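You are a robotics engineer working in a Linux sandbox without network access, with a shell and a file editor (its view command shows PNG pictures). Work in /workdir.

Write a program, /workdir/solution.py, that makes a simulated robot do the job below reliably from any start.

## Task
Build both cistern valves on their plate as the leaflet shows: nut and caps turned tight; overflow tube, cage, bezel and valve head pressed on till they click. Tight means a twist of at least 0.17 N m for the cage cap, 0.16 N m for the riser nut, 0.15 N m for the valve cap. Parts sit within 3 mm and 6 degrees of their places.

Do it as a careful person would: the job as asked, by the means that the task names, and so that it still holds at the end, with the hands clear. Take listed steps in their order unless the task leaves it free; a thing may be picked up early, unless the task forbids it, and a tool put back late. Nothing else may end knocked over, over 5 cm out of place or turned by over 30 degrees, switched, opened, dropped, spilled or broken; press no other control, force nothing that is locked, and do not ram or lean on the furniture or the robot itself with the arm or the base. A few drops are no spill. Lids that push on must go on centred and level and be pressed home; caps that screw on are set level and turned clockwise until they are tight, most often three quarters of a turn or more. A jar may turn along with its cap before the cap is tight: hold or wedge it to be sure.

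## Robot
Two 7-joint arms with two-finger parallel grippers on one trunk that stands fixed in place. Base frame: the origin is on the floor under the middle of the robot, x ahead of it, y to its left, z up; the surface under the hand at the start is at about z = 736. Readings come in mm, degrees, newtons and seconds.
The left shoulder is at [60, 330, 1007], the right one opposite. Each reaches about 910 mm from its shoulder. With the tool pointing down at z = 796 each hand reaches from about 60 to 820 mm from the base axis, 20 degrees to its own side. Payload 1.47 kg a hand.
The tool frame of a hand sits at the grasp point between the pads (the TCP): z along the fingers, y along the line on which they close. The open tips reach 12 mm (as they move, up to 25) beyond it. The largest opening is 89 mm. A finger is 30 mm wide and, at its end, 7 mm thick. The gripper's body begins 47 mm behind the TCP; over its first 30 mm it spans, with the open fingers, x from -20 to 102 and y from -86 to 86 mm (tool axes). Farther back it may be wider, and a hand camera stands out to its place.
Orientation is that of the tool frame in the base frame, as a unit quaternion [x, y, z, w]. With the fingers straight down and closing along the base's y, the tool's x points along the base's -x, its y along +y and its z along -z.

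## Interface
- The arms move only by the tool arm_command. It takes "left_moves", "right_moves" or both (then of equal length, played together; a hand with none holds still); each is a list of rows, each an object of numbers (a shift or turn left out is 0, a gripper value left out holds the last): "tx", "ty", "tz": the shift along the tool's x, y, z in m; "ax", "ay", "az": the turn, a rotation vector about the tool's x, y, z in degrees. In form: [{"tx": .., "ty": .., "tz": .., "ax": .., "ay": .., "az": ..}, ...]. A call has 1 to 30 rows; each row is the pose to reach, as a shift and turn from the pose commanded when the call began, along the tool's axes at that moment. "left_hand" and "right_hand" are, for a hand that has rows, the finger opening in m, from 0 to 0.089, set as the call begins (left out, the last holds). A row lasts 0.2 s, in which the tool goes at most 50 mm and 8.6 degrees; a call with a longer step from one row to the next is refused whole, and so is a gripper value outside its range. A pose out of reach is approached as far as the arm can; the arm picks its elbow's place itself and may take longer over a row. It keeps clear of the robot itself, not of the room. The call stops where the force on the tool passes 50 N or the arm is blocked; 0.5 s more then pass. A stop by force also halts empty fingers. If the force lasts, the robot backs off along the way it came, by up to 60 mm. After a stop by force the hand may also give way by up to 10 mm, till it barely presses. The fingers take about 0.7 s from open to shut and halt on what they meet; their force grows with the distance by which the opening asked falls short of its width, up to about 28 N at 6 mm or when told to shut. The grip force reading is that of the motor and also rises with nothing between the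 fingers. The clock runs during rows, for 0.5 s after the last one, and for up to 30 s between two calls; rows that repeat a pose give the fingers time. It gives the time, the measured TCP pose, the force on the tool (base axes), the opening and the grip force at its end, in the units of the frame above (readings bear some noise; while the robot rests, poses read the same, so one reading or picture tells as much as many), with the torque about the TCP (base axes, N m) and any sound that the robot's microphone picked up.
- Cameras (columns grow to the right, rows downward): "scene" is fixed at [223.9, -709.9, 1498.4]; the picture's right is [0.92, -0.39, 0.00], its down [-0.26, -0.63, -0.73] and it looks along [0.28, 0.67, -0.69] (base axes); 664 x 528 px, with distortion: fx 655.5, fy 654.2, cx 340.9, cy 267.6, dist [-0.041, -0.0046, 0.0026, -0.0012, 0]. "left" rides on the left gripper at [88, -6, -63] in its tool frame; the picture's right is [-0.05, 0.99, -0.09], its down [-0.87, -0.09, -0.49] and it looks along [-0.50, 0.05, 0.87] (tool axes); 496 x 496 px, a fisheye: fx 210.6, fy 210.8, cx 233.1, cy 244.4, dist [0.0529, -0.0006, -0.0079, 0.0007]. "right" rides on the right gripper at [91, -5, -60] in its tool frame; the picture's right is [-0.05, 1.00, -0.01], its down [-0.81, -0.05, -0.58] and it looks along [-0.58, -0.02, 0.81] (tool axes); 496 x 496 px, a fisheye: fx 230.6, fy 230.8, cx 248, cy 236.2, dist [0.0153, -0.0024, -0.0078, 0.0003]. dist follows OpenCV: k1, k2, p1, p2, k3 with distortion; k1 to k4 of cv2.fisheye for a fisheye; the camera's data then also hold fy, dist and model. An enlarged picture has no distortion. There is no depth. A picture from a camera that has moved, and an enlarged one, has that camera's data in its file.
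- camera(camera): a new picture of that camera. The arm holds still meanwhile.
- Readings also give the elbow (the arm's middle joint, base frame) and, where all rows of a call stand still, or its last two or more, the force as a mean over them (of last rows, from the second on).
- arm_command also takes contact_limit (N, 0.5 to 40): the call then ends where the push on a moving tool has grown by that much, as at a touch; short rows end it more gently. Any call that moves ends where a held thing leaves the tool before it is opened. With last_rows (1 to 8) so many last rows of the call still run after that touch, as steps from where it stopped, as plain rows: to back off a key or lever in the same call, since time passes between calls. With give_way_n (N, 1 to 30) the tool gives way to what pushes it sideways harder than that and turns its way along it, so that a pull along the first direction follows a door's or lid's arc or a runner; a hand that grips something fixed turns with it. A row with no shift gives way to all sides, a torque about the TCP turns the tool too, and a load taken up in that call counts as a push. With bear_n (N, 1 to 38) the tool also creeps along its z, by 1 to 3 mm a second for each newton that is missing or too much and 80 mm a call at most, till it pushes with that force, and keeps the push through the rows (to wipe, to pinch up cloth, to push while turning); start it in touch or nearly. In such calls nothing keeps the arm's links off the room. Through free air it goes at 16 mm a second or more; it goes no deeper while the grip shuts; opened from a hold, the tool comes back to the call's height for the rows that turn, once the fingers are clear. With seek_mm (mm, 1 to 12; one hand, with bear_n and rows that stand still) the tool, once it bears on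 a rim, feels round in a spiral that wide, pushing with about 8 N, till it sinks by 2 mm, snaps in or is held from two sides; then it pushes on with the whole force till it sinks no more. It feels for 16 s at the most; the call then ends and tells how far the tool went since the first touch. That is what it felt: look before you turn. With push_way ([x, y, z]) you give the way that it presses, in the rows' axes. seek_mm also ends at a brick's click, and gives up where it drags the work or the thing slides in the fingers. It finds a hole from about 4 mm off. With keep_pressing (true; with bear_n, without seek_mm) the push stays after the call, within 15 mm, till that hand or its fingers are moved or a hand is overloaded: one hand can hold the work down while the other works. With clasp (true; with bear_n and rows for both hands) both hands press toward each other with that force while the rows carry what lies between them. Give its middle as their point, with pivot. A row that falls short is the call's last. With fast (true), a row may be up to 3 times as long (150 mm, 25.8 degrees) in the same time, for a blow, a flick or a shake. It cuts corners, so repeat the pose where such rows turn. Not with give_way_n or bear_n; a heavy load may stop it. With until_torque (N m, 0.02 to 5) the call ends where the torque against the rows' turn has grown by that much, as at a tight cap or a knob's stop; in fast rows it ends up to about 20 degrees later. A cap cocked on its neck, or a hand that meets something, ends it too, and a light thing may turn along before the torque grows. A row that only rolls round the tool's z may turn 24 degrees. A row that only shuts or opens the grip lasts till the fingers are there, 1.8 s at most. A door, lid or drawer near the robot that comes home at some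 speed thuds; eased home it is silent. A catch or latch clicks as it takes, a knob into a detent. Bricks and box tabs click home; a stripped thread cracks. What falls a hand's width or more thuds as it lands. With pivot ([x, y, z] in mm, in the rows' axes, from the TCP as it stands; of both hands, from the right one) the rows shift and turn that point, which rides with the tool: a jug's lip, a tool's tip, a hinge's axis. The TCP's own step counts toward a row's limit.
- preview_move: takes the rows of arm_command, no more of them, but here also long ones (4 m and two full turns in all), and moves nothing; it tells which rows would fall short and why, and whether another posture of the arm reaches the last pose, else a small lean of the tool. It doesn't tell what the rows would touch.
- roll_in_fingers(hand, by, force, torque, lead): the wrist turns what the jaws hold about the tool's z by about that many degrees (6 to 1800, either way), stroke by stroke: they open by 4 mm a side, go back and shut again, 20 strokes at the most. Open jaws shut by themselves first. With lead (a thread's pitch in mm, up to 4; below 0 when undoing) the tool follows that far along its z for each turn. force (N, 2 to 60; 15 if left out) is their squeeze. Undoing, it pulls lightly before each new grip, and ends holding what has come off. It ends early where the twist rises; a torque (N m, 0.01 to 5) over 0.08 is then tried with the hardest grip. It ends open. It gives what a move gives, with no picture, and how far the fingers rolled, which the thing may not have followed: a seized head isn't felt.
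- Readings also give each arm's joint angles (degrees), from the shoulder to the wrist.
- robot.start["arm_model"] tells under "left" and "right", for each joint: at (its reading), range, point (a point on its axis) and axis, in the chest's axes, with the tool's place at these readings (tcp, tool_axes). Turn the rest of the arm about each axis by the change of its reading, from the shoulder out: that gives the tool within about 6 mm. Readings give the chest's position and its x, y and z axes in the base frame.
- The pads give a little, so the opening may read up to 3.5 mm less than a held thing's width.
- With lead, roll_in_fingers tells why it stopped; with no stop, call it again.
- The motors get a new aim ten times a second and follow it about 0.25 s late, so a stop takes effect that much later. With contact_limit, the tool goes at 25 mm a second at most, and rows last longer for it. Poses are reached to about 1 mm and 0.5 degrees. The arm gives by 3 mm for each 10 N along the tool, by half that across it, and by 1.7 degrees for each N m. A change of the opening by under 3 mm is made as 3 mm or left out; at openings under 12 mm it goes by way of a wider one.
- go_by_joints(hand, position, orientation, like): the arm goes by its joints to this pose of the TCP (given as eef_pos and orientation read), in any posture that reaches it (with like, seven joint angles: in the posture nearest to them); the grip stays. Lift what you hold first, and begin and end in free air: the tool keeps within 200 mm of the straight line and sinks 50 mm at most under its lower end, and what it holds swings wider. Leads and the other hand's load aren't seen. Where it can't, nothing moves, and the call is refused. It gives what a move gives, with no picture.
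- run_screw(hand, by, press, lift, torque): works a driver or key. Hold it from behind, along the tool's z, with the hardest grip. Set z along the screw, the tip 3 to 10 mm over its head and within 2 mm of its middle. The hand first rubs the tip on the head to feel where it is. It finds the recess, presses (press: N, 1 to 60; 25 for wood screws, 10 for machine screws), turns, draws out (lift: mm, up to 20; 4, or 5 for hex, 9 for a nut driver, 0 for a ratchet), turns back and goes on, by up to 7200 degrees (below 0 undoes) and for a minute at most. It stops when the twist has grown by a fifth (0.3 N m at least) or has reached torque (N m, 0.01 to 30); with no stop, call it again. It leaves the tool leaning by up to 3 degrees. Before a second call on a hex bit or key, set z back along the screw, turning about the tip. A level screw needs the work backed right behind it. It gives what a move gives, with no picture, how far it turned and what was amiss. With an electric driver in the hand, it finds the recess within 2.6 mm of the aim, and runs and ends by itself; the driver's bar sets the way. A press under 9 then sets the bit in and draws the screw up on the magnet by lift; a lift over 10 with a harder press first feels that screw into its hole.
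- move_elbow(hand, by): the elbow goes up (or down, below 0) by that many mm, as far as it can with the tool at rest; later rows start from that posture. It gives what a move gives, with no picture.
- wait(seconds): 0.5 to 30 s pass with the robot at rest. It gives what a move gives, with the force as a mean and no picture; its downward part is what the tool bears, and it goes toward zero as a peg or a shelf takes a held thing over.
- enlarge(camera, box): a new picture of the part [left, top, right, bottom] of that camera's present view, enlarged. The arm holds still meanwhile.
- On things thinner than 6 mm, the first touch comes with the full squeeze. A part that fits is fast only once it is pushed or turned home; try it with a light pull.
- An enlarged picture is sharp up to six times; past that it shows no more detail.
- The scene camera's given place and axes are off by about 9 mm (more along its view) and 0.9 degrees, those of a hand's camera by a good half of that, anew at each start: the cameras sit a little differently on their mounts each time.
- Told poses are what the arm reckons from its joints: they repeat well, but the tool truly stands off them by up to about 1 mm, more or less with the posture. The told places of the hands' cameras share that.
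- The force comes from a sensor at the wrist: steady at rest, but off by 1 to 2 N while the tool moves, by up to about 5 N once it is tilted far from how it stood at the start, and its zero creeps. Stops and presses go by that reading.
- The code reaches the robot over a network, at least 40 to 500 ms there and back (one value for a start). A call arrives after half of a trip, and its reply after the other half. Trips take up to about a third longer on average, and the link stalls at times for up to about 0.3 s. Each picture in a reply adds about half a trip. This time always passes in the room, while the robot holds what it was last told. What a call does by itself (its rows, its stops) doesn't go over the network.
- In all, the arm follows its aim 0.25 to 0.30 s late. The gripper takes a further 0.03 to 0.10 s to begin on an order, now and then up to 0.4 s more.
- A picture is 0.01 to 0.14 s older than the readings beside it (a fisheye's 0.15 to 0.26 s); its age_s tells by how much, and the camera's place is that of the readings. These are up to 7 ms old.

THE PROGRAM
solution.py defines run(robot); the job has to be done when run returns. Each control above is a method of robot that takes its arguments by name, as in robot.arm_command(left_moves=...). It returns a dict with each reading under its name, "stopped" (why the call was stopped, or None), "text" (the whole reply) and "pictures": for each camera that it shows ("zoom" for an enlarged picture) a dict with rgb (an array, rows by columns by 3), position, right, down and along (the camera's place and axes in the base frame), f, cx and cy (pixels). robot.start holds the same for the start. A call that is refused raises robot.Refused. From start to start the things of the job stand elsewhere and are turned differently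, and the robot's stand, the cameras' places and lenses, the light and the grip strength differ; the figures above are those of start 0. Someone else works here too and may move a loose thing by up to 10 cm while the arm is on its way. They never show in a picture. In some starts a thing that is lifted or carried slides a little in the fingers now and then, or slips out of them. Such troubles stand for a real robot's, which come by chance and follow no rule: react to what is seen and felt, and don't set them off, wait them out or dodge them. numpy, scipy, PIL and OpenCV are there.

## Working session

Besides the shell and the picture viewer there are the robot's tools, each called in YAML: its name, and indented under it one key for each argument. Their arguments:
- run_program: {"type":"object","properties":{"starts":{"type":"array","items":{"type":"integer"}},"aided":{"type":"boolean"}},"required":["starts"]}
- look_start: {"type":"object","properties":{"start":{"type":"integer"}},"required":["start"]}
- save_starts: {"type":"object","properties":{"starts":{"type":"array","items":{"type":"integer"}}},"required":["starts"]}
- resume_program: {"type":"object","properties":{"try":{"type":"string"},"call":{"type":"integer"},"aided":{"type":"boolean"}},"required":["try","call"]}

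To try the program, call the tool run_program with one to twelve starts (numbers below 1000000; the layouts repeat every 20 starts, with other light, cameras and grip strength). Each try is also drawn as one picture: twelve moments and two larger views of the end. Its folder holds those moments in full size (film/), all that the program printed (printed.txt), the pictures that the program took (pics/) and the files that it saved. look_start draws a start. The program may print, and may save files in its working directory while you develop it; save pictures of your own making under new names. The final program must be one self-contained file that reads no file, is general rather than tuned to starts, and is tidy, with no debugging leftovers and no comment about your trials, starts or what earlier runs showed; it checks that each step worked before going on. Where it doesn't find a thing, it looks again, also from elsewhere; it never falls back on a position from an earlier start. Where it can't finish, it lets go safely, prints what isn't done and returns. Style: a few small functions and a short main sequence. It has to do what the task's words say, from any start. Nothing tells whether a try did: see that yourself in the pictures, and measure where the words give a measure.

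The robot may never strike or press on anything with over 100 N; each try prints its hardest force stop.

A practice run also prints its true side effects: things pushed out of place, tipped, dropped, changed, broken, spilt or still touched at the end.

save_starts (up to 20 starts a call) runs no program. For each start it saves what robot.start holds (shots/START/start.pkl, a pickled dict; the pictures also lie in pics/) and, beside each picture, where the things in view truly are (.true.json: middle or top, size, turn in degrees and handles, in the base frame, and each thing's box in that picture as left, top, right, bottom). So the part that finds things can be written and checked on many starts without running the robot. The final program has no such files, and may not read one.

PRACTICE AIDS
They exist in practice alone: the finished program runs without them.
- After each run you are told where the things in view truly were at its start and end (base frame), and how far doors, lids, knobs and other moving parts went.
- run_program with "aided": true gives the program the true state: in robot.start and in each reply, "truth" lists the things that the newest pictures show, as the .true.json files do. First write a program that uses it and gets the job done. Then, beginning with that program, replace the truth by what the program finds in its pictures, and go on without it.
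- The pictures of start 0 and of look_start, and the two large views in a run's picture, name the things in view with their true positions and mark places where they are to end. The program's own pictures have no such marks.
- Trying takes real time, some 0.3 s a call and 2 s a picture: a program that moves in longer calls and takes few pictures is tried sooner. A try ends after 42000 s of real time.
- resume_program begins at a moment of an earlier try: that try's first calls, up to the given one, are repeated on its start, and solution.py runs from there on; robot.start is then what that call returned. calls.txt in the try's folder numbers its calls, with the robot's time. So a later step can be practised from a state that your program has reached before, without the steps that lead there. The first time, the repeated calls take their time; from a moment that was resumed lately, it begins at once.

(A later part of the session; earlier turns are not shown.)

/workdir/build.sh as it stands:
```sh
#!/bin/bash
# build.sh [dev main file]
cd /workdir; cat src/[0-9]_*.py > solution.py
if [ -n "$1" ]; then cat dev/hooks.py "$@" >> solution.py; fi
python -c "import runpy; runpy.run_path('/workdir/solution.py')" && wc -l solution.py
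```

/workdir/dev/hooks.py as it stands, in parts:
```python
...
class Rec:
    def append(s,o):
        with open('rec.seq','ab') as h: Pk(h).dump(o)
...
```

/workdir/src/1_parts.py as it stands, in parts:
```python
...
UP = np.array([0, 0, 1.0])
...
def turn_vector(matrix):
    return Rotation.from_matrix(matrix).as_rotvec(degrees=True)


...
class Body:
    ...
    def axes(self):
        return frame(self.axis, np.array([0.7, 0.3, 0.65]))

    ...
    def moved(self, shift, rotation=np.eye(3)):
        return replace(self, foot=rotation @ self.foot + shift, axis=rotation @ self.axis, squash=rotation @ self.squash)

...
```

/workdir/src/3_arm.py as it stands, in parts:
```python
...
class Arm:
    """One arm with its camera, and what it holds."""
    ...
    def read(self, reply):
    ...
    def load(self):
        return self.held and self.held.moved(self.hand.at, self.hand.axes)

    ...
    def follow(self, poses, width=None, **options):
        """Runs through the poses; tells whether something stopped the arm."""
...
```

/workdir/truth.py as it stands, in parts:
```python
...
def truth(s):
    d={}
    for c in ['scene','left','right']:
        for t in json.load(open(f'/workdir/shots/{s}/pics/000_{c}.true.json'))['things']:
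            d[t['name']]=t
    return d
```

```bash
cd /workdir; grep -l "left the" runs/*/printed.txt | tr '\n' ' '; echo; for f in $(grep -l "left the" runs/*/printed.txt); do echo "## $f"; grep -B3 -A2 "left the" $f | grep -v "fit \|held \[" | cut -c1-250; done | head -90
```

```text
runs/014_start19/printed.txt runs/014_start2/printed.txt runs/015_start2/printed.txt runs/017_start1/printed.txt runs/017_start19/printed.txt runs/018_start1/printed.txt runs/027_start1/printed.txt runs/042_start3/printed.txt runs/042_start6/printed.txt runs/043_start6/printed.txt runs/044_start0/printed.txt runs/044_start3/printed.txt runs/044_start4/printed.txt 
## runs/014_start19/printed.txt
  #119 198s arm_ l {'left_hand': 0.0263} 1 [483.8, 16.9, 840.7] F [0.6, -0.1, 0.3] M [0.01, 0.08, -0.02] w 26.8 0.0  
  #121 202s arm_ l {'contact_limit': 3} 22 [484.5, 16.8, 833.2] F [1.0, -0.4, -0.2] M [0.09, 0.09, -0.02] w 27.2 1.3 stopped in row 10 (left hand): the force on the tool changed by as much as  
  #123 206s arm_ l {'contact_limit': 3} 22 [486.0, 15.4, 832.2] F [1.3, -0.8, -1.3] M [-0.03, 0.04, -0.01] w 28.0 5.6 stopped in row 10 (left hand): the force on the tool changed by as much as  
  #124 207s arm_ l {} 2 [482.7, 15.9, 842.9] F [0.1, -0.5, 0.5] M [0.09, 0.02, -0.02] w 25.6 0.1 stopped in row 2 (left hand): the held thing left the tool; the commanded p 
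clock: 206.9
left_eef_pos: [482.7, 15.9, 842.9]
--
left joints allow a turn about the tool's z of: [220.0, -170.0]
chest position: [-0.1, 0.0, 1007.0]
chest axes: [[1.0, 0.0, 0.0001], [0.0, 1.0, 0.0], [-0.0001, 0.0, 1.0]]
stopped in row 2 (left hand): the held thing left the tool; the commanded pose is now the measured one
Traceback (most recent call last):
  File "solution.py", line 1117, in run
## runs/014_start2/printed.txt
  #177 286s arm_ l {'contact_limit': 3} 15 [487.0, 220.7, 798.2] F [0.9, -0.3, 0.2] M [-0.02, -0.05, 0.02] w 22.5 2.5 stopped in row 9 (left hand): the force on the tool changed by as much as w 
  #179 290s arm_ l {'contact_limit': 3} 15 [485.5, 220.6, 799.7] F [-0.1, 0.3, 0.5] M [-0.04, 0.03, 0.01] w 22.5 2.5 stopped in row 8 (left hand): the force on the tool changed by as much as w 
  #181 293s arm_ l {'contact_limit': 3} 15 [484.8, 221.7, 801.1] F [0.2, 0.0, 0.0] M [-0.01, 0.02, 0.0] w 22.5 2.9 stopped in row 7 (left hand): the force on the tool changed by as much as w 
  #183 296s arm_ l {'contact_limit': 3} 15 [485.6, 222.5, 801.2] F [0.1, -0.1, 0.6] M [-0.02, -0.02, 0.02] w 22.5 3.2 stopped in row 7 (left hand): the held thing left the tool; the commanded p 
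  #185 299s arm_ l {'contact_limit': 3} 15 [486.8, 222.3, 801.3] F [0.6, 0.0, -0.2] M [-0.04, 0.03, 0.0] w 22.5 1.9 stopped in row 7 (left hand): the force on the tool changed by as much as w 
  #187 302s arm_ l {'contact_limit': 3} 15 [486.9, 222.6, 802.2] F [0.0, 0.2, -0.1] M [-0.03, 0.0, 0.0] w 25.5 10.0 stopped in row 6 (left hand): the force on the tool changed by as much as w 
  #189 305s arm_ l {'contact_limit': 3} 15 [485.9, 219.4, 801.0] F [0.3, -0.1, 0.0] M [0.0, 0.04, 0.0] w 26.1 10.9 stopped in row 7 (left hand): the force on the tool changed by as much as w 
  #191 308s arm_ l {'contact_limit': 3} 15 [485.5, 220.0, 800.0] F [1.3, 0.0, -0.2] M [-0.06, 0.0, 0.0] w 22.5 3.1 stopped in row 8 (left hand): the force on the tool changed by as much as w 
  #193 311s arm_ l {'contact_limit': 3} 15 [484.7, 219.2, 799.3] F [0.9, 0.0, -2.1] M [-0.07, -0.04, 0.0] w 22.5 2.6 stopped in row 8 (left hand): the force on the tool changed by as much as w 
  #195 314s arm_ l {'contact_limit': 3} 15 [483.9, 220.7, 798.1] F [0.9, -0.3, -2.8] M [-0.01, 0.0, 0.0] w 22.5 2.5 stopped in row 9 (left hand): the held thing left the tool; the commanded p 
  #197 318s arm_ l {'contact_limit': 3} 15 [484.1, 221.9, 800.0] F [0.7, 0.1, -0.7] M [-0.05, -0.03, 0.0] w 22.5 2.5 stopped in row 8 (left hand): the force on the tool changed by as much as w 
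  #199 321s arm_ l {'contact_limit': 3} 15 [484.5, 222.8, 799.3] F [1.5, 0.0, 0.2] M [-0.06, 0.03, 0.0] w 22.5 2.7 stopped in row 8 (left hand): the force on the tool changed by as much as w 
  #200 322s arm_ l {} 2 [485.5, 223.9, 806.1] F [0.1, 0.0, 0.0] M [-0.02, 0.03, 0.0] w 25.5 11.5 stopped in row 2 (left hand): the held thing left the tool; the commanded p 
clock: 321.9
left_eef_pos: [485.5, 223.9, 806.1]
--
left joints allow a turn about the tool's z of: [180.0, -180.0]
chest position: [-0.1, -0.1, 1006.8]
chest axes: [[1.0, 0.0, 0.0001], [0.0, 1.0, 0.0], [-0.0001, 0.0, 1.0]]
stopped in row 2 (left hand): the held thing left the tool; the commanded pose is now the measured one
Traceback (most recent call last):
  File "solution.py", line 1117, in run
## runs/015_start2/printed.txt
  #182 287s arm_ l {} 2 [485.3, 221.5, 799.4] F [-1.8, -0.8, 1.6] M [-0.1, 0.02, 0.02] w 22.5 2.6  
  #184 288s arm_ l {} 2 [486.3, 221.3, 798.1] F [-0.7, -0.2, 2.1] M [-0.11, 0.01, 0.02] w 22.5 2.2  
  #185 290s arm_ l {} 2 [486.7, 221.3, 796.9] F [-0.1, 0.5, 2.5] M [-0.12, 0.03, 0.03] w 22.8 2.8 stopped in row 2 (left hand): the held thing left the tool; the commanded p 
  #187 291s arm_ l {} 2 [486.0, 221.6, 796.5] F [1.8, -0.7, 1.0] M [-0.11, -0.06, 0.03] w 22.5 2.5  
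## runs/017_start1/printed.txt
  #141 200s arm_ r {'contact_limit': 3} 16 [517.7, 24.7, 784.2] F [0.4, 0.5, -0.8] M [0.0, -0.07, -0.01] w 20.8 1.5 stopped in row 10 (right hand): the force on the tool changed by as much as 
  #142 206s arm_ r {'bear_n': 6, 'seek_mm': 4} 3 [518.1, 24.9, 780.8] F [-0.7, -0.6, 0.8] M [0.03, -0.06, 0.01] w 21.1 2.3 stopped in row 3 (right hand): it sank and bears again, or is held from two {'the right tool went since the first touch': [-0.1
['chest axes: [[1.0, 0.0, 0.0], [0.0, 1.0, 0.0], [0.0, 0.0, 1.0]]', 'stopped in row 3 (right hand): it sank and bears again, or is held from two sides; the commanded pose is now the measured one']
  #151 215s arm_ r {} 4 [520.1, 26.2, 785.9] F [-0.8, 0.3, -2.4] M [0.03, 0.01, 0.0] w 20.4 0.6 stopped in row 3 (right hand): the held thing left the tool; the commanded  
  press #151 [ 22.   775.77] 780.8:4(2) 780.6:7(4) 780.6:10(4) 780.5:14(6) 780.5:16(6) 780.4:19(7) 780.1:21(6) 780.0:24(6) 785.9:-2(1) drift [2.  1.3]
 put_on False [2.84 2.13 6.78]
## runs/017_start19/printed.txt
  #142 245s arm_ r {'contact_limit': 3} 15 [479.3, 134.1, 801.7] F [-0.2, 0.4, 0.2] M [0.0, -0.11, 0.0] w 21.6 9.4 stopped in row 8 (right hand): the force on the tool changed by as much as  
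  #143 252s arm_ r {'bear_n': 6, 'seek_mm': 4} 3 [479.8, 135.4, 793.3] F [1.2, 1.7, 0.3] M [0.03, -0.09, 0.0] w 18.0 2.4 stopped in row 3 (right hand): the held thing left the tool; the commanded  {'the right tool went since the first touch': [0.4, 1
['chest axes: [[1.0, 0.0, 0.0], [0.0, 1.0, 0.0], [0.0, 0.0, 1.0]]', 'stopped in row 3 (right hand): the held thing left the tool; the commanded pose is now the measured one']
  press #158 [ 22.   791.89] 793.3:3(0) 793.2:5(0) 793.2:6(1) 793.2:7(1) 793.2:10(1) 793.2:11(0) 793.1:12(1) 793.2:13(0) 793.1:15(1) 793.2:18(2) 793.1:18(1) 793.1:18(1) 793.1:21(1) 793.1:24(2) 793.4:2(0) drift [-0.7 -0.6]
 put_on False [-0.32  0.81 -2.11]
## runs/018_start1/printed.txt
  #218 325s arm_ l {'left_hand': 0.04} 1 [512.8, 18.9, 851.4] F [-0.4, 0.2, -0.2] M [-0.03, -0.06, 0.0] w 39.6 0.0  
  #220 328s arm_ l {'left_hand': 0.018} 1 [513.0, 19.3, 896.2] F [-0.5, 0.3, 0.0] M [-0.04, -0.08, -0.01] w 17.6 0.0  
  #221 332s arm_ l {'contact_limit': 3} 22 [513.8, 19.4, 882.5] F [-0.2, 0.2, 0.8] M [0.0, 0.0, -0.01] w 17.2 0.0 stopped in row 17 (left hand): the force on the tool changed by as much as  
  #239 350s arm_ l {} 8 [513.8, 19.1, 882.7] F [0.1, 0.7, 0.8] M [-0.04, -0.01, -0.01] w 15.1 0.1 stopped in row 8 (left hand): the held thing left the tool; the commanded p 
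  press #239 [45] 882.4:3(1) 882.3:6(2) 882.3:9(2) 882.3:12(3) 882.3:16(5) 882.2:18(4) 882.2:20(4) 882.2:23(5) 882.2:26(5) 882.1:28(4) 882.1:32(6) 882.1:33(6) 882.0:35(5) 882.0:38(5) 881.8:42(6) 882.2:45(6) 882.2:48(7) 882.7:1(1) drift [ 0.  -0.3]
  #241 353s arm_ l {'left_hand': 0.04} 1 [513.5, 19.2, 893.3] F [0.0, 0.9, 0.0] M [-0.15, 0.0, 0.0] w 40.0 0.0  
## runs/027_start1/printed.txt
 TRUE valve cage [512.0, 19.0, 810.0] yaw 76.0 tilt 0 levels [ 10.31 127.84]
  #578 997s arm_ l {'contact_limit': 3} 15 [513.5, 18.0, 892.9] F [-0.8, -0.4, 0.3] M [0.08, -0.11, 0.03] w 32.9 0.0 stopped in row 12 (left hand): the force on the tool changed by as much as  
  #585 1004s arm_ l {} 1 [513.4, 17.3, 891.8] F [-5.5, 1.4, 20.2] M [0.19, 0.22, 0.12] w 30.0 6.2  {'heard': 'snap'}
  #586 1005s arm_ l {} 3 [513.2, 18.3, 891.9] F [0.1, -0.2, 0.0] M [0.08, -0.12, 0.04] w 32.4 0.1 stopped in row 3 (left hand): the held thing left the tool; the commanded p 
  press #586 [ 46.   887.06] 892.8:3(1) 892.8:5(0) 892.6:8(2) 892.5:11(2) 892.4:14(2) 892.3:15(2) 891.8:20(6)snap 891.9:0(0) drift [-0.3  0.3]
  #588 1008s arm_ l {'left_hand': 0.0815} 1 [513.2, 18.8, 922.3] F [-0.3, -0.2, -0.6] M [0.04, -0.05, 0.02] w 81.1 0.1  
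## runs/042_start3/printed.txt
  measure 0.81 col 0.6 [ 0.49  1.23 -0.01]
  #192 341s arm_ l {'contact_limit': 4} 4 [479.7, 617.6, 758.9] F [0.1, -0.1, 0.3] M [-0.02, 0.0, -0.02] w 44.3 0.0  
  #193 343s arm_ l {'left_hand': 0.026} 1 [479.5, 617.4, 758.5] F [0.1, 0.1, 0.4] M [-0.01, 0.0, -0.01] w 26.7 2.1 stopped in row 1 (left hand): the held thing left the tool; the commanded p 
## runs/042_start6/printed.txt
  measure 0.38 col 0.8 [-0.12 -0.11  0.  ]
  #161 237s arm_ l {'contact_limit': 4} 4 [549.2, 6.6, 835.3] F [0.1, 0.1, 0.0] M [0.0, 0.0, 0.0] w 44.1 0.0  
  #162 238s arm_ l {'left_hand': 0.0264} 1 [548.9, 6.3, 835.4] F [-0.5, -1.2, 0.3] M [0.09, 0.06, -0.02] w 30.0 8.6  
  #163 240s arm_ l {} 3 [549.6, 6.7, 865.1] F [0.4, -0.2, 0.1] M [0.04, 0.04, 0.0] w 25.8 0.0 stopped in row 3 (left hand): the held thing left the tool; the commanded p 
At the cone washer: the left arm did not get where it should.
## runs/043_start6/printed.txt
 z -6 [-0.3 -0.1  0.2] 30.4 TRUE cone washer [549.0, 6.0, 813.0] yaw 10.0 tilt 0 levels [49.79 57.3 ]
 z -10 [-0.7  0.2  0.2] 30.8 TRUE cone washer [550.0, 6.0, 809.0] yaw 10.0 tilt 0 levels [46.04 53.55]
 z -20 [-0.3  0.5  0.2] 30.4 TRUE cone washer [549.0, 6.0, 799.0] yaw 10.0 tilt 5 levels [34.78 46.04]
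  #157 220s arm_ r {'contact_limit': 3} 8 [549.5, 6.0, 816.7] F [-0.3, -0.1, 0.1] M [0.02, -0.04, 0.01] w 29.3 0.0 stopped in row 4 (right hand): the held thing left the tool; the commanded  
 z -40 [-0.3 -0.1  0.1] 29.3 TRUE cone washer [549.0, 6.0, 778.0] yaw 11.0 tilt 0 levels [16.95 24.45]
SQ 2.2
## runs/044_start0/printed.txt
  #410 527s arm_ l {'contact_limit': 3} 10 [353.9, 147.6, 765.9] F [-0.4, -0.1, 1.2] M [0.07, 0.01, 0.01] w 41.3 0.1 stopped in row 6 (left hand): the force on the tool changed by as much as w 
  press #412 [  2.   756.37] 765.5:5(0) 765.5:1(0) drift [-0.6 -0.1]
  TOUCH outlet seal left 3.13 table 1.63 mount -9.48 lean 0
```

```bash
cd /workdir; cat dev/sum.py; grep -h "stopped in row\|stopped" runs/04*/printed.txt | sed 's/.*stopped/stopped/' | sed 's/row [0-9]*/row N/' | cut -c1-120 | sort | uniq -c | sort -rn | head -20
```

```text
import sys,glob,re
for d in sorted(glob.glob(f'/workdir/runs/{sys.argv[1]}*')):
    out=[]
    for l in open(d+'/printed.txt',errors='ignore'):
        m=re.match(r'== (.*) at call (\d+)',l)
        if m: out.append(f"|{m[1].split()[-1]}@{m[2]}")
        elif re.match(r'At the|The .* too high|Stopped|\S*(Trouble|Error|Refused)',l): out.append('«'+re.sub('^At the [a-z ]*: ','',l.strip())[:110]+'»')
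        elif l.startswith('  seek'): out.append('seek' if 'True' in l else 'SEEKFAIL')
        elif l.startswith(' spot'): out.append('spot')
        elif l.startswith('stock') and not out: out.append(l[:32])
        elif 'passed its limit' in l and l.startswith('  #'): out.append('FORCE')
        if re.search(r"'heard': '",l): out.append(re.search(r"'heard': '([^']*)",l)[1].replace('pop','POP'))
        if re.search(r"#\d+ \['",l): out.append('reach')
        if re.search(r"#\d+ .*left the tool",l): out.append('LEFT')
    print(d.split('/')[-1],' '.join(out)); print()
    105 stopped in row N (left hand): the force on the tool changed by as much as w 
     34 stopped in row N (right hand): the force on the tool changed by as much as  
     30 stopped in row N (left hand): the force on the tool changed by as much as  
     22 stopped in row N (right hand): the force on the tool changed by as much as 
      8 stopped in row N (left hand): the held thing left the tool; the commanded p 
      6 stopped in row N (right hand): the torque grew by the amount asked; the com 
      4 stopped on its way.
      4 stopped in row N (left hand): the torque grew by the amount asked; the comm 
      2 stopped in row N (right hand): the held thing left the tool; the commanded  {'heard': 'thud'}
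      2 stopped in row N (right hand): the held thing left the tool; the commanded  
      1 stopped in row N (left hand): the held thing left the tool; the commanded p {'heard': 'thud'}
      1 stopped in row N (left hand): it sank and bears again, or is held from two  {'the left tool went since the first touch':
```

```bash
cd /workdir; for f in runs/044_start[034]/printed.txt; do echo "## $f"; grep -E "^==|left the|^stock|TRUE|^At " $f | grep -A4 "left the" | sed 's/stopped in row/SR/; s/the held thing left the tool; the commanded/LEFT/' | cut -c1-170; done
```

```text
## runs/044_start0/printed.txt
  #414 532s arm_ l {'left_hand': 0.0194} 1 [352.9, 147.7, 770.6] F [-0.2, -0.3, 0.2] M [0.04, -0.01, 0.01] w 20.5 1.2 SR 1 (left hand): LEFT p 
  #415 533s arm_ l {} 3 [352.5, 148.1, 800.7] F [0.1, -0.3, 0.4] M [0.05, 0.03, 0.01] w 19.7 0.1 SR 3 (left hand): LEFT p 
At the outlet seal: the left arm did not get where it should.
stock 18 level 740.1 scale 0.961 full flush float [ 393. -223.  747.]; fill float [ 653. -328.  758.]; riser pipe [ 522. -166.  783.]; float spacer [577. 354. 747.]; half
At the outlet seal: the outlet seal has slipped.
stock 18 level 740.1 scale 0.961 full flush float [ 393. -223.  747.]; fill float [ 653. -328.  758.]; riser pipe [ 522. -166.  783.]; float spacer [577. 354. 747.]; half
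  #499 650s arm_ l {} 1 [487.9, 107.5, 793.3] F [1.2, -0.2, 2.8] M [0.05, 0.12, 0.0] w 18.9 2.2 SR 1 (left hand): LEFT p 
  #518 668s arm_ l {} 5 [487.6, 107.4, 784.2] F [1.0, -0.2, 1.0] M [0.08, 0.02, 0.0] w 18.9 1.9 SR 5 (left hand): LEFT p 
 TRUE outlet seal [488.0, 107.0, 761.0] yaw 75.0 tilt 0 levels [ 3.39 21.08]
== grit filter at call 523, 673s
 TRUE grit filter [501.0, -12.0, 801.0] yaw -165.0 tilt 6 levels [41.88 64.77]
== overflow tube at call 609, 772s
--
  #987 1313s arm_ r {} 10 [470.1, -109.8, 910.3] F [-0.1, -0.8, -0.1] M [0.12, 0.0, 0.0] w 0.0 19.9 SR 9 (right hand): LEFT  {'heard': 'thud'}
At the float stop: the right arm was stopped on its way.
stock 11 level 740.1 scale 0.961 full flush float [ 393. -223.  747.]; fill float [ 653. -328.  758.]; valve cap [262. 432. 748.]; valve cage [612. 493. 771.]; diaphragm 
 TRUE float stop [500.0, -13.0, 785.0] yaw -93.0 tilt 0 levels [30.44 43.96]
== full flush float at call 1035, 1380s
--
  #1087 1449s arm_ r {} 18 [649.6, -322.1, 914.5] F [0.5, 0.2, 0.1] M [-0.04, 0.09, -0.02] w 0.0 22.3 SR 4 (right hand): LEFT  
At the fill float: the right arm was stopped on its way.
stock 9 level 740.1 scale 0.961 valve cap [262. 432. 748.]; valve cage [612. 493. 771.]; diaphragm [ 508. -295.  747.]; valve head [347. 295. 753.]; centre button [ 302. 
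 TRUE fill float [501.0, -12.0, 811.0] yaw 160.0 tilt 0 levels [43.96 83.5 ]
== valve cage at call 1134, 1507s
## runs/044_start3/printed.txt
  #681 1178s arm_ l {} 10 [380.1, 207.2, 912.9] F [-0.6, 0.0, 0.1] M [-0.02, -0.09, -0.02] w 0.0 16.6 SR 9 (left hand): LEFT p {'heard': 'thud'}
At the full flush float: the left arm was stopped on its way.
stock 10 level 732.1 scale 1.059 fill float [ 376. -126.  753.]; centre button [493. -99. 745.]; valve head [261. 186. 747.]; diaphragm [ 521. -149.  739.]; valve cap [ 5
 TRUE full flush float [464.0, 130.0, 839.0] yaw -153.0 tilt 0 levels [81.55 99.49]
== fill float at call 727, 1254s
--
  #832 1457s arm_ l {} 5 [463.3, 129.6, 899.0] F [-2.4, -1.6, 3.5] M [0.06, -0.11, -0.01] w 36.5 0.5 SR 5 (left hand): LEFT p 
 TRUE valve cage [465.0, 131.0, 813.0] yaw 20.0 tilt 0 levels [  7.89 124.99]
== valve head at call 835, 1460s
== cage cap at call 1099, 1820s
  #1113 1854s arm_ r {} 14 [432.3, -58.0, 925.2] F [-0.7, 0.8, 0.3] M [-0.13, -0.12, 0.02] w 0.0 15.0 SR 9 (right hand): LEFT  {'heard': 'thud'}
At the cage cap: the right arm was stopped on its way.
stock 6 level 732.1 scale 1.059 centre button [493. -99. 745.]; diaphragm [ 521. -149.  739.]; valve cap [ 598. -256.  741.]; button bezel [ 592. -124.  747.]; ring butto
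 TRUE cage cap [465.0, 131.0, 880.0] yaw -15.0 tilt 0 levels [117.43 141.04]
 TRUE cage cap [465.0, 131.0, 876.0] yaw 96.0 tilt 0 levels [113.66 138.21]
## runs/044_start4/printed.txt
  #178 272s arm_ l {'contact_limit': 3} 16 [491.3, 99.4, 801.7] F [0.2, -0.1, 1.4] M [0.03, 0.02, 0.03] w 21.1 1.4 SR 8 (left hand): LEFT p 
 TRUE outlet seal [492.0, 100.0, 772.0] yaw -172.0 tilt 0 levels [ 6.03 23.22]
== grit filter at call 190, 284s
 TRUE grit filter [489.0, -23.0, 811.0] yaw -164.0 tilt 1 levels [44.46 65.7 ]
== overflow tube at call 252, 367s
```

```bash
cd /workdir; ls runs/044_start0 | head -40; cat dev/rec.py; sed -n '/== grit/,/== overflow/p' runs/044_start0/printed.txt | cut -c1-220
```

```text
calls.txt
film
film.png
pics
printed.txt
rec.seq
solution.py
state1035.pkl
state1075.pkl
state1134.pkl
state116.pkl
state1203.pkl
state1248.pkl
state1365.pkl
state403.pkl
state523.pkl
state609.pkl
state662.pkl
state688.pkl
state720.pkl
state938.pkl
state970.pkl
# usage: python dev/rec.py RUN first last [size] [cols]
exec(open('/workdir/dev/off0.py').read())
exec(open('/workdir/dev/hooks.py').read())
def load(run):
    f=glob.glob(f'/workdir/runs/{run}/rec.*')[0]; V={}; R=[]
    if f.endswith('pkl'): R=undump(f)
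    else:
        h=open(f,'rb')
        while h.peek(1): R.append(Unpk(h).load())
    for r in R:
        if r[0]=='view': V[r[1]]=r
    def view(n):
        v=V[n][2]; w=replace(v,image=cv2.GaussianBlur(cv2.imdecode(v.image,1).astype('f'),(0,0),.8),directions=None); w.n=n; w.arm=V[n][3]; return w
    return R,view
if __name__=='__main__' and len(sys.argv)>3:
    R,view=load(sys.argv[1]); a,b=int(sys.argv[2]),int(sys.argv[3]); size=int(sys.argv[4]) if len(sys.argv)>4 else 300
    best={}
    for r in R:
        if r[0]=='fit':
            for n in r[1]:
                k=(n,r[2].name)
                if a<=n<=b and (k not in best or r[3][0]>best[k][3][0]+.04): best[k]=r
    ims=[show(view(n),[r[3][1]],size=size,others=(r[4][2] if len(r[4])>2 else ()),text=f'{n} {nm} {r[3][0]:.2f}') for (n,nm),r in sorted(best.items())]
    cv2.imwrite('/tmp/r.png',tile(ims,int(sys.argv[5]) if len(sys.argv)>5 else 4))
== grit filter at call 523, 673s
 grip right [ 357.72 -291.21  777.76] [ 0.   -0.   42.58] w 15.5 14
  fit loc [528] 0.77 grit filter [ 359.17 -291.3   737.8 ] ax[-0.  0.] s0.961 [ 1.45 -0.09 -2.19]
  measure grit filter right 0.77 col 1.6 [ 1.12  0.92 -2.19] 
  #530 688s arm_ r {'contact_limit': 3} 10 [359.5, -291.4, 761.2] F [0.0, 0.5, 0.1] M [-0.05, 0.02, -0.01] w 30.0 0.1 stopped in row 9 (right hand): the force on the tool changed by as much as  
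  press #532 [  2.  756.5] 761.1:10(4) 761.2:1(1) drift [0.3 0. ]
  TOUCH grit filter right -1.30 table -3.63 mount -0.32 lean 0
  #534 692s arm_ r {'right_hand': 0.0} 1 [359.7, -291.1, 773.8] F [-0.2, 0.4, 0.3] M [-0.05, -0.01, -0.01] w 15.7 28.1  
  fit loc [536] 0.70 grit filter [ 358.61 -291.86  766.93] ax[0.34 0.04] s0.961 [-0.54 -0.39  0.23]
  LOAD grit filter right 0.70 [-0.14 -0.65  0.23]
  held [-1.13 -0.17 37.08] [ 0.25 -0.02] [([-0.3, 0.1, -0.1], 0)] q [65.0, -26.1, -64.3, 160.0, -38.6, 38.9, -14.8]
  fit loc [542] 0.57 inlet [500.53 -12.93 747.43] ax[ 0. -0.] s0.961 [-0.61  0.47 -0.09]
  fit loc [539] 0.42 inlet [500.44 -12.88 747.43] ax[ 0. -0.] s0.961 [-0.09  0.04 -0.  ]
  measure inlet right 0.57 col 4.9 [-0.72 -0.27 -0.09] [0.08 0.06 0.  ]
  fit loc [543] 0.70 grit filter [501.92 -13.77 821.53] ax[-0.03 -0.03] s0.961 [ 0.06 -0.4   0.01]
  LOAD grit filter right 0.70 [ 0.37 -0.16  0.01]
  held [-1.31  0.19 37.07] [ 0.32 -0.  ] [([-0.1, -0.8, 0.5], 1)] q [74.9, 27.8, -44.3, 107.8, 23.8, 53.6, -15.2]
  #545 703s arm_ r {'contact_limit': 3} 21 [502.9, -11.2, 846.7] F [-0.4, 0.6, -0.2] M [-0.09, -0.05, -0.02] w 15.7 27.8 stopped in row 3 (right hand): the force on the tool changed by as much as  
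  press #549 [  6.  843.7] 845.8:3(0) 845.2:5(0) 845.0:7(1) 844.8:0(0) drift [ 1.3 -0.2]
  #551 710s arm_ r {'contact_limit': 2} 6 [505.2, -10.2, 844.4] F [-0.1, 0.5, 1.2] M [-0.08, -0.03, -0.02] w 15.7 27.8  
  press #553 [  6.  843.7] 843.0:-0(0) 843.1:-0(0) drift [-1.5  0.2]
  seek True [503.7 -10.  843.1]
  #554 714s arm_ r {'contact_limit': 3} 18 [504.0, -9.9, 838.1] F [-0.3, 0.5, 0.6] M [-0.06, -0.03, -0.01] w 15.7 27.6 stopped in row 9 (right hand): the force on the tool changed by as much as  
  press #557 [  6.  835.1] 838.1:4(2) 838.1:7(1) 837.8:0(1) drift [-0.3 -0.3]
  #559 719s arm_ r {'contact_limit': 2} 6 [504.7, -9.0, 838.5] F [-0.2, 0.3, 0.7] M [-0.04, -0.03, -0.02] w 15.7 27.8 stopped in row 5 (right hand): the force on the tool changed by as much as  
  press #562 [  6.  835.1] 838.5:4(2) 838.5:8(4) 838.5:1(1) drift [0.2 0.2]
  #564 725s arm_ r {'contact_limit': 2} 6 [503.0, -10.9, 837.3] F [-0.5, 0.5, 0.3] M [-0.09, -0.06, -0.01] w 15.7 28.0 stopped in row 6 (right hand): the force on the tool changed by as much as  
  press #567 [  6.  835.1] 837.3:4(2) 837.3:8(4) 837.1:0(1) drift [ 0.  -0.1]
  #569 730s arm_ r {'contact_limit': 2} 6 [503.9, -8.4, 837.9] F [-0.4, 0.3, 0.4] M [-0.03, -0.04, -0.01] w 15.7 28.5 stopped in row 6 (right hand): the force on the tool changed by as much as  
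  press #572 [  6.  835.1] 837.9:4(2) 837.9:8(4) 837.9:1(1) drift [0.1 0.1]
  #574 736s arm_ r {'contact_limit': 2} 6 [504.0, -11.2, 837.8] F [-0.5, 0.3, 0.3] M [-0.04, -0.07, -0.01] w 15.7 27.4 stopped in row 6 (right hand): the force on the tool changed by as much as  
  press #577 [  6.  835.1] 837.7:3(1) 837.7:7(2) 837.6:1(1) drift [-0.1  0.2]
  #579 741s arm_ r {'contact_limit': 2} 6 [502.5, -9.3, 837.8] F [-0.4, 0.4, 0.4] M [-0.09, -0.04, -0.01] w 15.7 27.6 stopped in row 6 (right hand): the force on the tool changed by as much as  
  press #582 [  6.  835.1] 837.8:4(2) 837.8:8(4) 837.7:0(1) drift [ 0.1 -0.2]
  #584 747s arm_ r {'contact_limit': 2} 6 [505.8, -10.7, 838.1] F [-0.2, 0.4, 0.4] M [-0.05, -0.04, 0.0] w 15.7 28.7 stopped in row 6 (right hand): the force on the tool changed by as much as  
  press #587 [  6.  835.1] 838.1:4(1) 838.0:7(1) 838.0:0(1) drift [0.5 0.4]
  #589 752s arm_ r {'contact_limit': 2} 6 [506.1, -8.1, 837.9] F [-0.1, 0.4, 0.4] M [-0.05, -0.03, -0.01] w 15.7 28.2 stopped in row 5 (right hand): the force on the tool changed by as much as  
  press #592 [  6.  835.1] 837.9:4(1) 837.8:7(2) 837.8:0(0) drift [0.9 0.6]
  #594 758s arm_ r {'contact_limit': 2} 6 [501.8, -11.6, 835.5] F [-0.6, 0.7, 1.0] M [-0.09, -0.05, -0.01] w 15.7 27.9  
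  press #595 [  6.  835.1] 835.5:1(1) drift [0. 0.]
  seek True [501.8 -11.6 835.5]
  #596 761s arm_ r {'contact_limit': 3} 10 [502.6, -11.1, 832.9] F [-0.2, 0.8, 0.6] M [-0.11, -0.06, -0.02] w 15.7 27.8 stopped in row 7 (right hand): the force on the tool changed by as much as  
  press #606 [ 20.   824.83] 832.9:4(0) 832.5:6(1) 831.4:6(1) 830.9:9(2) 829.3:9(1) 827.9:10(2) 827.2:13(3) 827.2:18(5) 827.2:21(6) 827.2:-1(4) drift [-0.8 -0.7]
 put_on grit filter [ 0.71  0.66 -1.14] low -3.5 rise 10.6
  fit loc [609] 0.65 grit filter [500.56 -12.78 789.25] ax[-0.04 -0.05] s0.961 [ 0.02  0.15 -2.  ]
 after 0.65 col 0.9 [ 0.02  0.15 -2.  ] right grit filter
 TRUE grit filter [501.0, -12.0, 801.0] yaw -165.0 tilt 6 levels [41.88 64.77]
== overflow tube at call 609, 772s
```

```bash
cd /workdir; cat > dev/m_x.py <<'EOF'
def run(robot):
    arm=Arm(robot,'right')
    def series(tag,n,rows,step,**o):
        base=arm.aim; E=[]
        for i in range(n):
            s=step if (i//10)%2==0 else -step
            arm.follow([arm.aim.moved(-s*(k+1)*UP) for k in range(rows)],**o)
            E.append(np.r_[arm.hand.at-arm.aim.at,turn_vector(arm.hand.axes@arm.aim.axes.T)])
        E=np.array(E); print(tag,'mean',E.mean(0),'sd',E.std(0),'ac',np.array([np.corrcoef(E[1:,k],E[:-1,k])[0,1] for k in range(6)]))
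        print(' x',E[:,0].round(1)); print(' y',E[:,1].round(1))
    series('zero',25,1,0)
    series('1mm',40,1,1)
    series('0.3mm',30,1,.3)
    series('5x1mm',30,5,1)
    series('5x1mm cl',30,5,1,contact_limit=3)
    print(' '*4000)
EOF
./build.sh dev/m_x.py
```

```text
1566 solution.py
```

resume_program:
  try: "044_start4"
  call: 0

```text
refused: call: 1 to 978 in that try
```

resume_program:
  try: "044_start4"
  call: 1

```text
start 4: the program crashed; ended at 5 s after 0 calls; force stops 0; side effects: none; picture: runs/045_start4/film.png
truly, at the start (base frame, mm): outlet seal middle [400.0, 506.0, 754.0], turned 1.0 degrees; half flush float middle [344.0, 292.0, 758.0], turned -88.0 degrees; float spacer middle [301.0, 353.0, 754.0], turned 126.0 degrees; full flush float middle [550.0, 504.0, 754.0], turned -102.0 degrees; ring button middle [598.0, 378.0, 757.0], turned -110.0 degrees; centre button middle [410.0, 54.0, 759.0], turned -160.0 degrees; cone washer middle [312.0, -98.0, 749.0], turned -9.0 degrees; grit filter middle [420.0, 12.0, 756.0], turned -165.0 degrees; riser pipe middle [405.0, -268.0, 790.0], turned -152.0 degrees; float stop middle [320.0, -202.0, 752.0], turned 81.0 degrees; fill float middle [650.0, -284.0, 765.0], turned 108.0 degrees; diaphragm middle [351.0, -4.0, 753.0], turned -46.0 degrees; overflow tube middle [367.0, 139.0, 762.0], turned 156.0 degrees; valve cage middle [459.0, 361.0, 778.0], turned -88.0 degrees; cage cap middle [714.0, 505.0, 757.0], turned 72.0 degrees; button bezel middle [593.0, 101.0, 760.0], turned 35.0 degrees
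truly, at the end (base frame, mm): outlet seal middle [400.0, 506.0, 754.0], turned 1.0 degrees; half flush float middle [344.0, 292.0, 758.0], turned -88.0 degrees; float spacer middle [301.0, 353.0, 754.0], turned 126.0 degrees; full flush float middle [550.0, 504.0, 754.0], turned -102.0 degrees; ring button middle [598.0, 378.0, 757.0], turned -110.0 degrees; centre button middle [410.0, 54.0, 759.0], turned -160.0 degrees; cone washer middle [312.0, -98.0, 749.0], turned -9.0 degrees; grit filter middle [420.0, 12.0, 756.0], turned -165.0 degrees; riser pipe middle [405.0, -268.0, 790.0], turned -152.0 degrees; float stop middle [320.0, -202.0, 752.0], turned 81.0 degrees; fill float middle [650.0, -284.0, 765.0], turned 108.0 degrees; diaphragm middle [351.0, -4.0, 753.0], turned -46.0 degrees; overflow tube middle [367.0, 139.0, 762.0], turned 156.0 degrees; valve cage middle [459.0, 361.0, 778.0], turned -88.0 degrees; cage cap middle [714.0, 505.0, 757.0], turned 72.0 degrees; button bezel middle [593.0, 101.0, 760.0], turned 35.0 degrees
Traceback (most recent call last):
  File "solution.py", line 1552, in run
    arm=Arm(robot,'right')
  File "solution.py", line 510, in __init__
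    self.lens = robot.start["pictures"][name]
                ~~~~~~~~~~~~~~~~~~~~~~~^^^^^^
KeyError: 'right'
```

```bash
cd /workdir; python - <<'EOF'
s=open('dev/m_x.py').read()
s=s.replace("    arm=Arm(robot,'right')\n","    robot.start.update(robot.camera(camera='right')); robot.start.update({k:v for k,v in robot.wait(seconds=.5).items() if k!='pictures'}); arm=Arm(robot,'right')\n")
open('dev/m_x.py','w').write(s)
EOF
./build.sh dev/m_x.py
```

```text
1566 solution.py
```

resume_program:
  try: "044_start4"
  call: 1

```text
start 4: the program ran to its end; ended at 208 s after 157 calls; force stops 0; side effects: none; picture: runs/046_start4/film.png
truly, at the start (base frame, mm): outlet seal middle [400.0, 506.0, 754.0], turned 1.0 degrees; half flush float middle [344.0, 292.0, 758.0], turned -88.0 degrees; float spacer middle [301.0, 353.0, 754.0], turned 126.0 degrees; full flush float middle [550.0, 504.0, 754.0], turned -102.0 degrees; ring button middle [598.0, 378.0, 757.0], turned -110.0 degrees; centre button middle [410.0, 54.0, 759.0], turned -160.0 degrees; cone washer middle [312.0, -98.0, 749.0], turned -9.0 degrees; grit filter middle [420.0, 12.0, 756.0], turned -165.0 degrees; riser pipe middle [405.0, -268.0, 790.0], turned -152.0 degrees; float stop middle [320.0, -202.0, 752.0], turned 81.0 degrees; fill float middle [650.0, -284.0, 765.0], turned 108.0 degrees; diaphragm middle [351.0, -4.0, 753.0], turned -46.0 degrees; overflow tube middle [367.0, 139.0, 762.0], turned 156.0 degrees; valve cage middle [459.0, 361.0, 778.0], turned -88.0 degrees; cage cap middle [714.0, 505.0, 757.0], turned 72.0 degrees; button bezel middle [593.0, 101.0, 760.0], turned 35.0 degrees
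truly, at the end (base frame, mm): outlet seal middle [400.0, 506.0, 754.0], turned 1.0 degrees; half flush float middle [344.0, 292.0, 758.0], turned -88.0 degrees; float spacer middle [301.0, 353.0, 754.0], turned 126.0 degrees; full flush float middle [550.0, 504.0, 754.0], turned -102.0 degrees; ring button middle [598.0, 378.0, 757.0], turned -110.0 degrees; centre button middle [410.0, 54.0, 759.0], turned -160.0 degrees; cone washer middle [312.0, -98.0, 749.0], turned -9.0 degrees; grit filter middle [420.0, 12.0, 756.0], turned -165.0 degrees; riser pipe middle [405.0, -268.0, 790.0], turned -152.0 degrees; float stop middle [320.0, -202.0, 752.0], turned 81.0 degrees; fill float middle [650.0, -284.0, 765.0], turned 108.0 degrees; diaphragm middle [351.0, -4.0, 753.0], turned -46.0 degrees; overflow tube middle [367.0, 139.0, 762.0], turned 156.0 degrees; valve cage middle [459.0, 361.0, 778.0], turned -88.0 degrees; cage cap middle [714.0, 505.0, 757.0], turned 72.0 degrees; button bezel middle [593.0, 101.0, 760.0], turned 35.0 degrees
```

```bash
cd /workdir; cat runs/046_start4/printed.txt | cut -c1-250 | grep -v "^ *$"
```

```text
numpy/lib/_function_base_impl.py:3065: RuntimeWarning: invalid value encountered in divide
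  c /= stddev[:, None]
zero mean [0. 0. 0. 0. 0. 0.] sd [0. 0. 0. 0. 0. 0.] ac [nan nan nan nan nan nan]
 x [0. 0. 0. 0. 0. 0. 0. 0. 0. 0. 0. 0. 0. 0. 0. 0. 0. 0. 0. 0. 0. 0. 0. 0. 0.]
 y [0. 0. 0. 0. 0. 0. 0. 0. 0. 0. 0. 0. 0. 0. 0. 0. 0. 0. 0. 0. 0. 0. 0. 0. 0.]
1mm mean [-0.24  0.24 -0.35  0.    0.    0.  ] sd [0.15 0.18 0.21 0.   0.   0.  ] ac [0.24 0.35 0.65  nan  nan  nan]
 x [ 0.  -0.2 -0.1 -0.2 -0.3 -0.5 -0.4  0.1 -0.1 -0.2 -0.1 -0.2 -0.1 -0.2 -0.2 -0.2 -0.3 -0.3 -0.1 -0.1 -0.2 -0.4 -0.2 -0.5 -0.3 -0.3 -0.5 -0.2 -0.3 -0.3 -0.4 -0.3 -0.5 -0.2 -0.5 -0.3 -0.3 -0.3  0.
  0. ]
 y [ 0.1  0.   0.2  0.   0.1 -0.1  0.1  0.1 -0.1  0.1  0.5  0.1  0.3 -0.1  0.2  0.1  0.4  0.4  0.5  0.3  0.3  0.2  0.1  0.3  0.3  0.3  0.4  0.4  0.7  0.3  0.4  0.4  0.4  0.1  0.4  0.3  0.4  0.2  0.4
  0.3]
0.3mm mean [-0.2   0.41 -0.29  0.    0.    0.  ] sd [0.14 0.09 0.35 0.   0.   0.  ] ac [ 0.58  0.74 -0.04   nan   nan   nan]
 x [ 0.  -0.1 -0.4 -0.4 -0.3 -0.3 -0.3 -0.2 -0.2 -0.2 -0.1 -0.2 -0.2 -0.2 -0.1 -0.1 -0.1 -0.1  0.   0.   0.   0.  -0.5 -0.4 -0.4 -0.3 -0.2 -0.2 -0.2 -0.3]
 y [0.3 0.3 0.4 0.4 0.4 0.4 0.5 0.5 0.5 0.4 0.4 0.3 0.3 0.3 0.3 0.3 0.3 0.3 0.5 0.4 0.4 0.4 0.5 0.5 0.5 0.6 0.5 0.5 0.5 0.5]
5x1mm mean [-0.14  0.14 -0.37 -0.   -0.   -0.  ] sd [0.29 0.29 0.26 0.01 0.02 0.  ] ac [ 0.19  0.28 -0.01 -0.04 -0.04 -0.04]
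 x [-0.2 -0.1  0.   0.1 -0.3  0.  -0.2  0.1 -0.1  0.3 -0.4 -0.1 -0.5 -0.1 -0.4 -0.1 -0.6 -0.8 -0.5 -0.5  0.1  0.2  0.2  0.  -0.6 -0.1 -0.3  0.4 -0.1  0.3]
 y [ 0.5  0.1  0.5  0.5  0.4  0.2  0.5  0.3  0.  -0.2  0.1 -0.1 -0.3 -0.3  0.7  0.1  0.   0.   0.1  0.7  0.3  0.3  0.4 -0.4 -0.1 -0.1  0.  -0.1  0.   0.2]
5x1mm cl mean [-0.09  0.1  -0.33 -0.01 -0.01 -0.  ] sd [0.37 0.24 0.31 0.04 0.03 0.  ] ac [ 0.13  0.38 -0.21 -0.16 -0.09 -0.04]
 x [ 0.   0.1  0.2  0.   0.   0.   0.6 -0.1  0.   0.4  0.1 -0.6 -0.3 -0.7 -0.3 -0.8 -0.4 -0.7  0.1 -0.4  0.  -0.2  0.1 -0.3  0.2  0.   0.4  0.   0.6 -0.8]
 y [ 0.6  0.4  0.3  0.3  0.2  0.6  0.2 -0.1  0.2  0.1  0.2  0.1 -0.2  0.   0.1  0.1  0.2  0.  -0.5  0.   0.1  0.  -0.4  0.   0.  -0.1  0.   0.5  0.2  0. ]
```

```bash
cd /workdir; ls shots | tr '\n' ' '; ls /workdir/*.png /workdir/dev /tmp/*.png 2>/dev/null | tr '\n' ' '; cat truth.py | head -30
```

```text
0 1 10 11 12 13 14 15 16 17 18 19 2 3 4 5 6 7 8 9 /tmp/a.png /tmp/b.png /tmp/c.png /tmp/f0.png /tmp/f1.png /tmp/f2.png /tmp/f3.png /tmp/l.png /tmp/m.png /tmp/r.png /tmp/sc0.png /tmp/sc1.png /tmp/sc2.png /tmp/sc3.png /tmp/sc4.png  /workdir/dev: base0.py cal0.py cal1.pkl core0.py det0.py det1.py fitprof.py hooks.py log.sh m_a.py m_ready.py m_rub.py m_x.py off0.py oldcal.pkl oldcal.py prof.py prof0.py rec.py stitch0.py sub.py sum.py view.py import json
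def truth(s):
    d={}
    for c in ['scene','left','right']:
        for t in json.load(open(f'/workdir/shots/{s}/pics/000_{c}.true.json'))['things']:
            d[t['name']]=t
    return d
```

View /workdir/runs/044_start4/film.png

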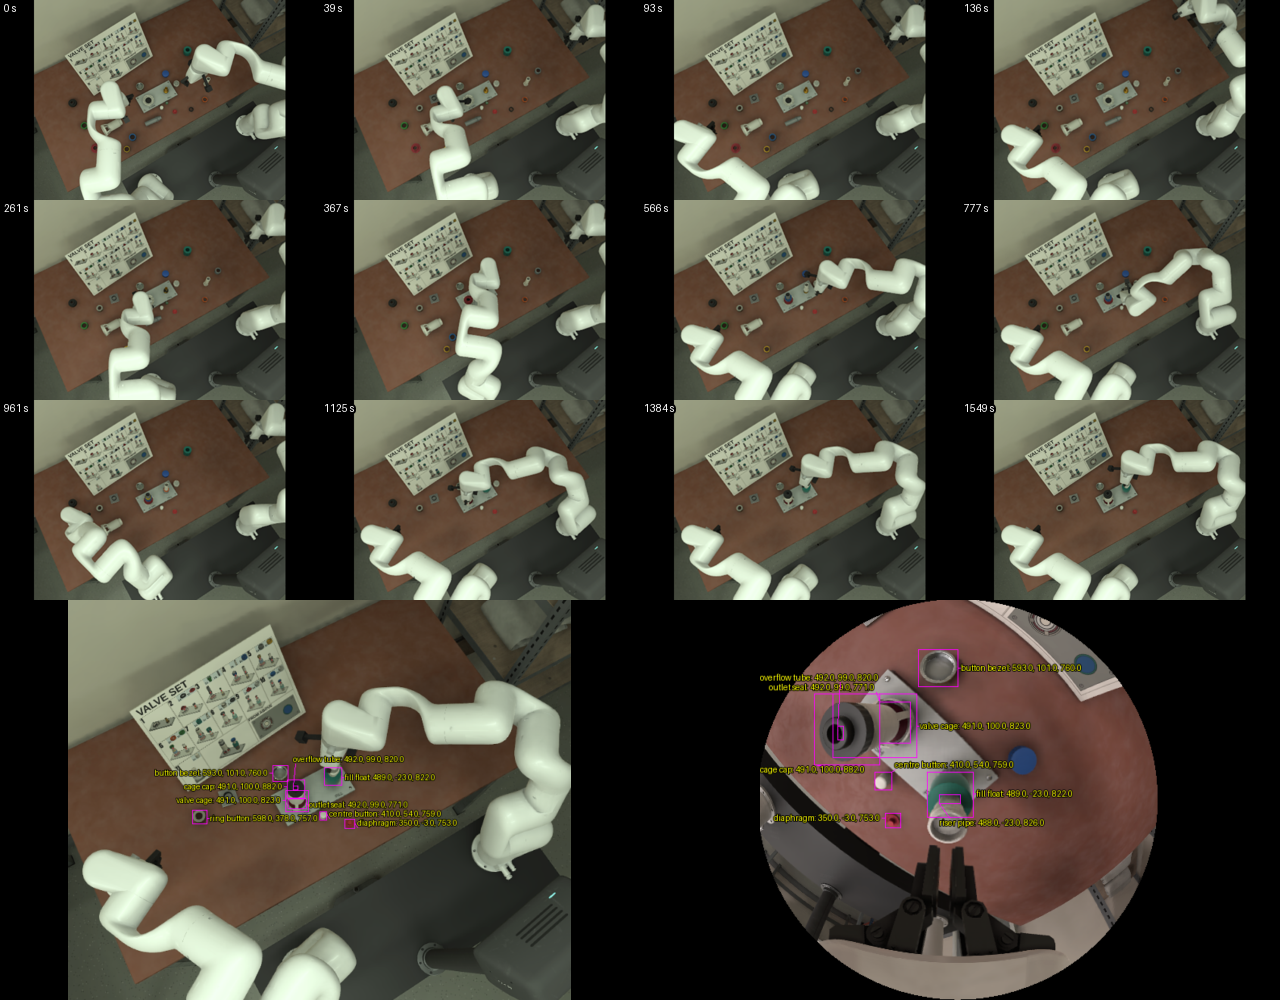

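```bash
cd /workdir; python - <<'EOF'
import cv2,numpy as np,json
from truth import truth
t=truth(0)
print([k for k in t])
print({k:v for k,v in t.items() if 'leaf' in k or 'plate' in k})
ims=[]
for s in range(20):
    im=cv2.imread(f'shots/{s}/pics/000_scene.png')
    T=json.load(open(f'shots/{s}/pics/000_scene.true.json'))['things']
    c=json.load(open(f'shots/{s}/pics/000_scene.json'))
    if s==0: print(c)
    break
EOF
ls runs | sed 's/.*_//' | sort | uniq -c | tr '\n' ' '
```

```text
['outlet seal', 'half flush float', 'float spacer', 'full flush float', 'ring button', 'centre button', 'cone washer', 'grit filter', 'riser pipe', 'float stop', 'fill float', 'diaphragm', 'overflow tube', 'valve cage', 'cage cap', 'button bezel']
{}
{'position': [223.9, -709.9, 1498.4], 'right': [0.9225, -0.386, 0.0], 'down': [-0.2644, -0.6319, -0.7286], 'along': [0.2813, 0.6721, -0.685], 'f': 655.5, 'cx': 340.9, 'cy': 267.6, 'fy': 654.2, 'dist': [-0.041, -0.0046, 0.0026, -0.0012, 0], 'model': 'radial', 'age_s': 0.072}
      4 start0      35 start1       3 start10       1 start11       1 start12       1 start13       1 start14       1 start15       1 start16       1 start17       1 start18       3 start19       5 start2       3 start3       5 start4       2 start5       3 start6       2 start7       1 start8       2 start9 
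```

```bash
cd /workdir; python - <<'EOF'
import cv2,numpy as np,json
ims=[]
for s in range(20):
    im=cv2.imread(f'shots/{s}/pics/000_scene.png')
    c=json.load(open(f'shots/{s}/pics/000_scene.json'))
    R=np.array([c['right'],c['down'],c['along']]); p=np.array(c['position'])
    ys,xs=np.meshgrid(np.linspace(450,-300,480),np.linspace(1250,680,300))
    P=np.dstack([xs,ys,0*xs+740])-p; L=P@R.T
    u=(L[...,:2]/L[...,2:]*c['f']+[c['cx'],c['cy']]).astype('f')
    o=cv2.remap(im,u,None,cv2.INTER_CUBIC); cv2.putText(o,str(s),(5,20),0,.7,(0,255,255),2); ims.append(o)
cv2.imwrite('/tmp/l.png',np.vstack([np.hstack(ims[i:i+4]) for i in range(0,20,4)]))
EOF
```

```text
(no output)
```

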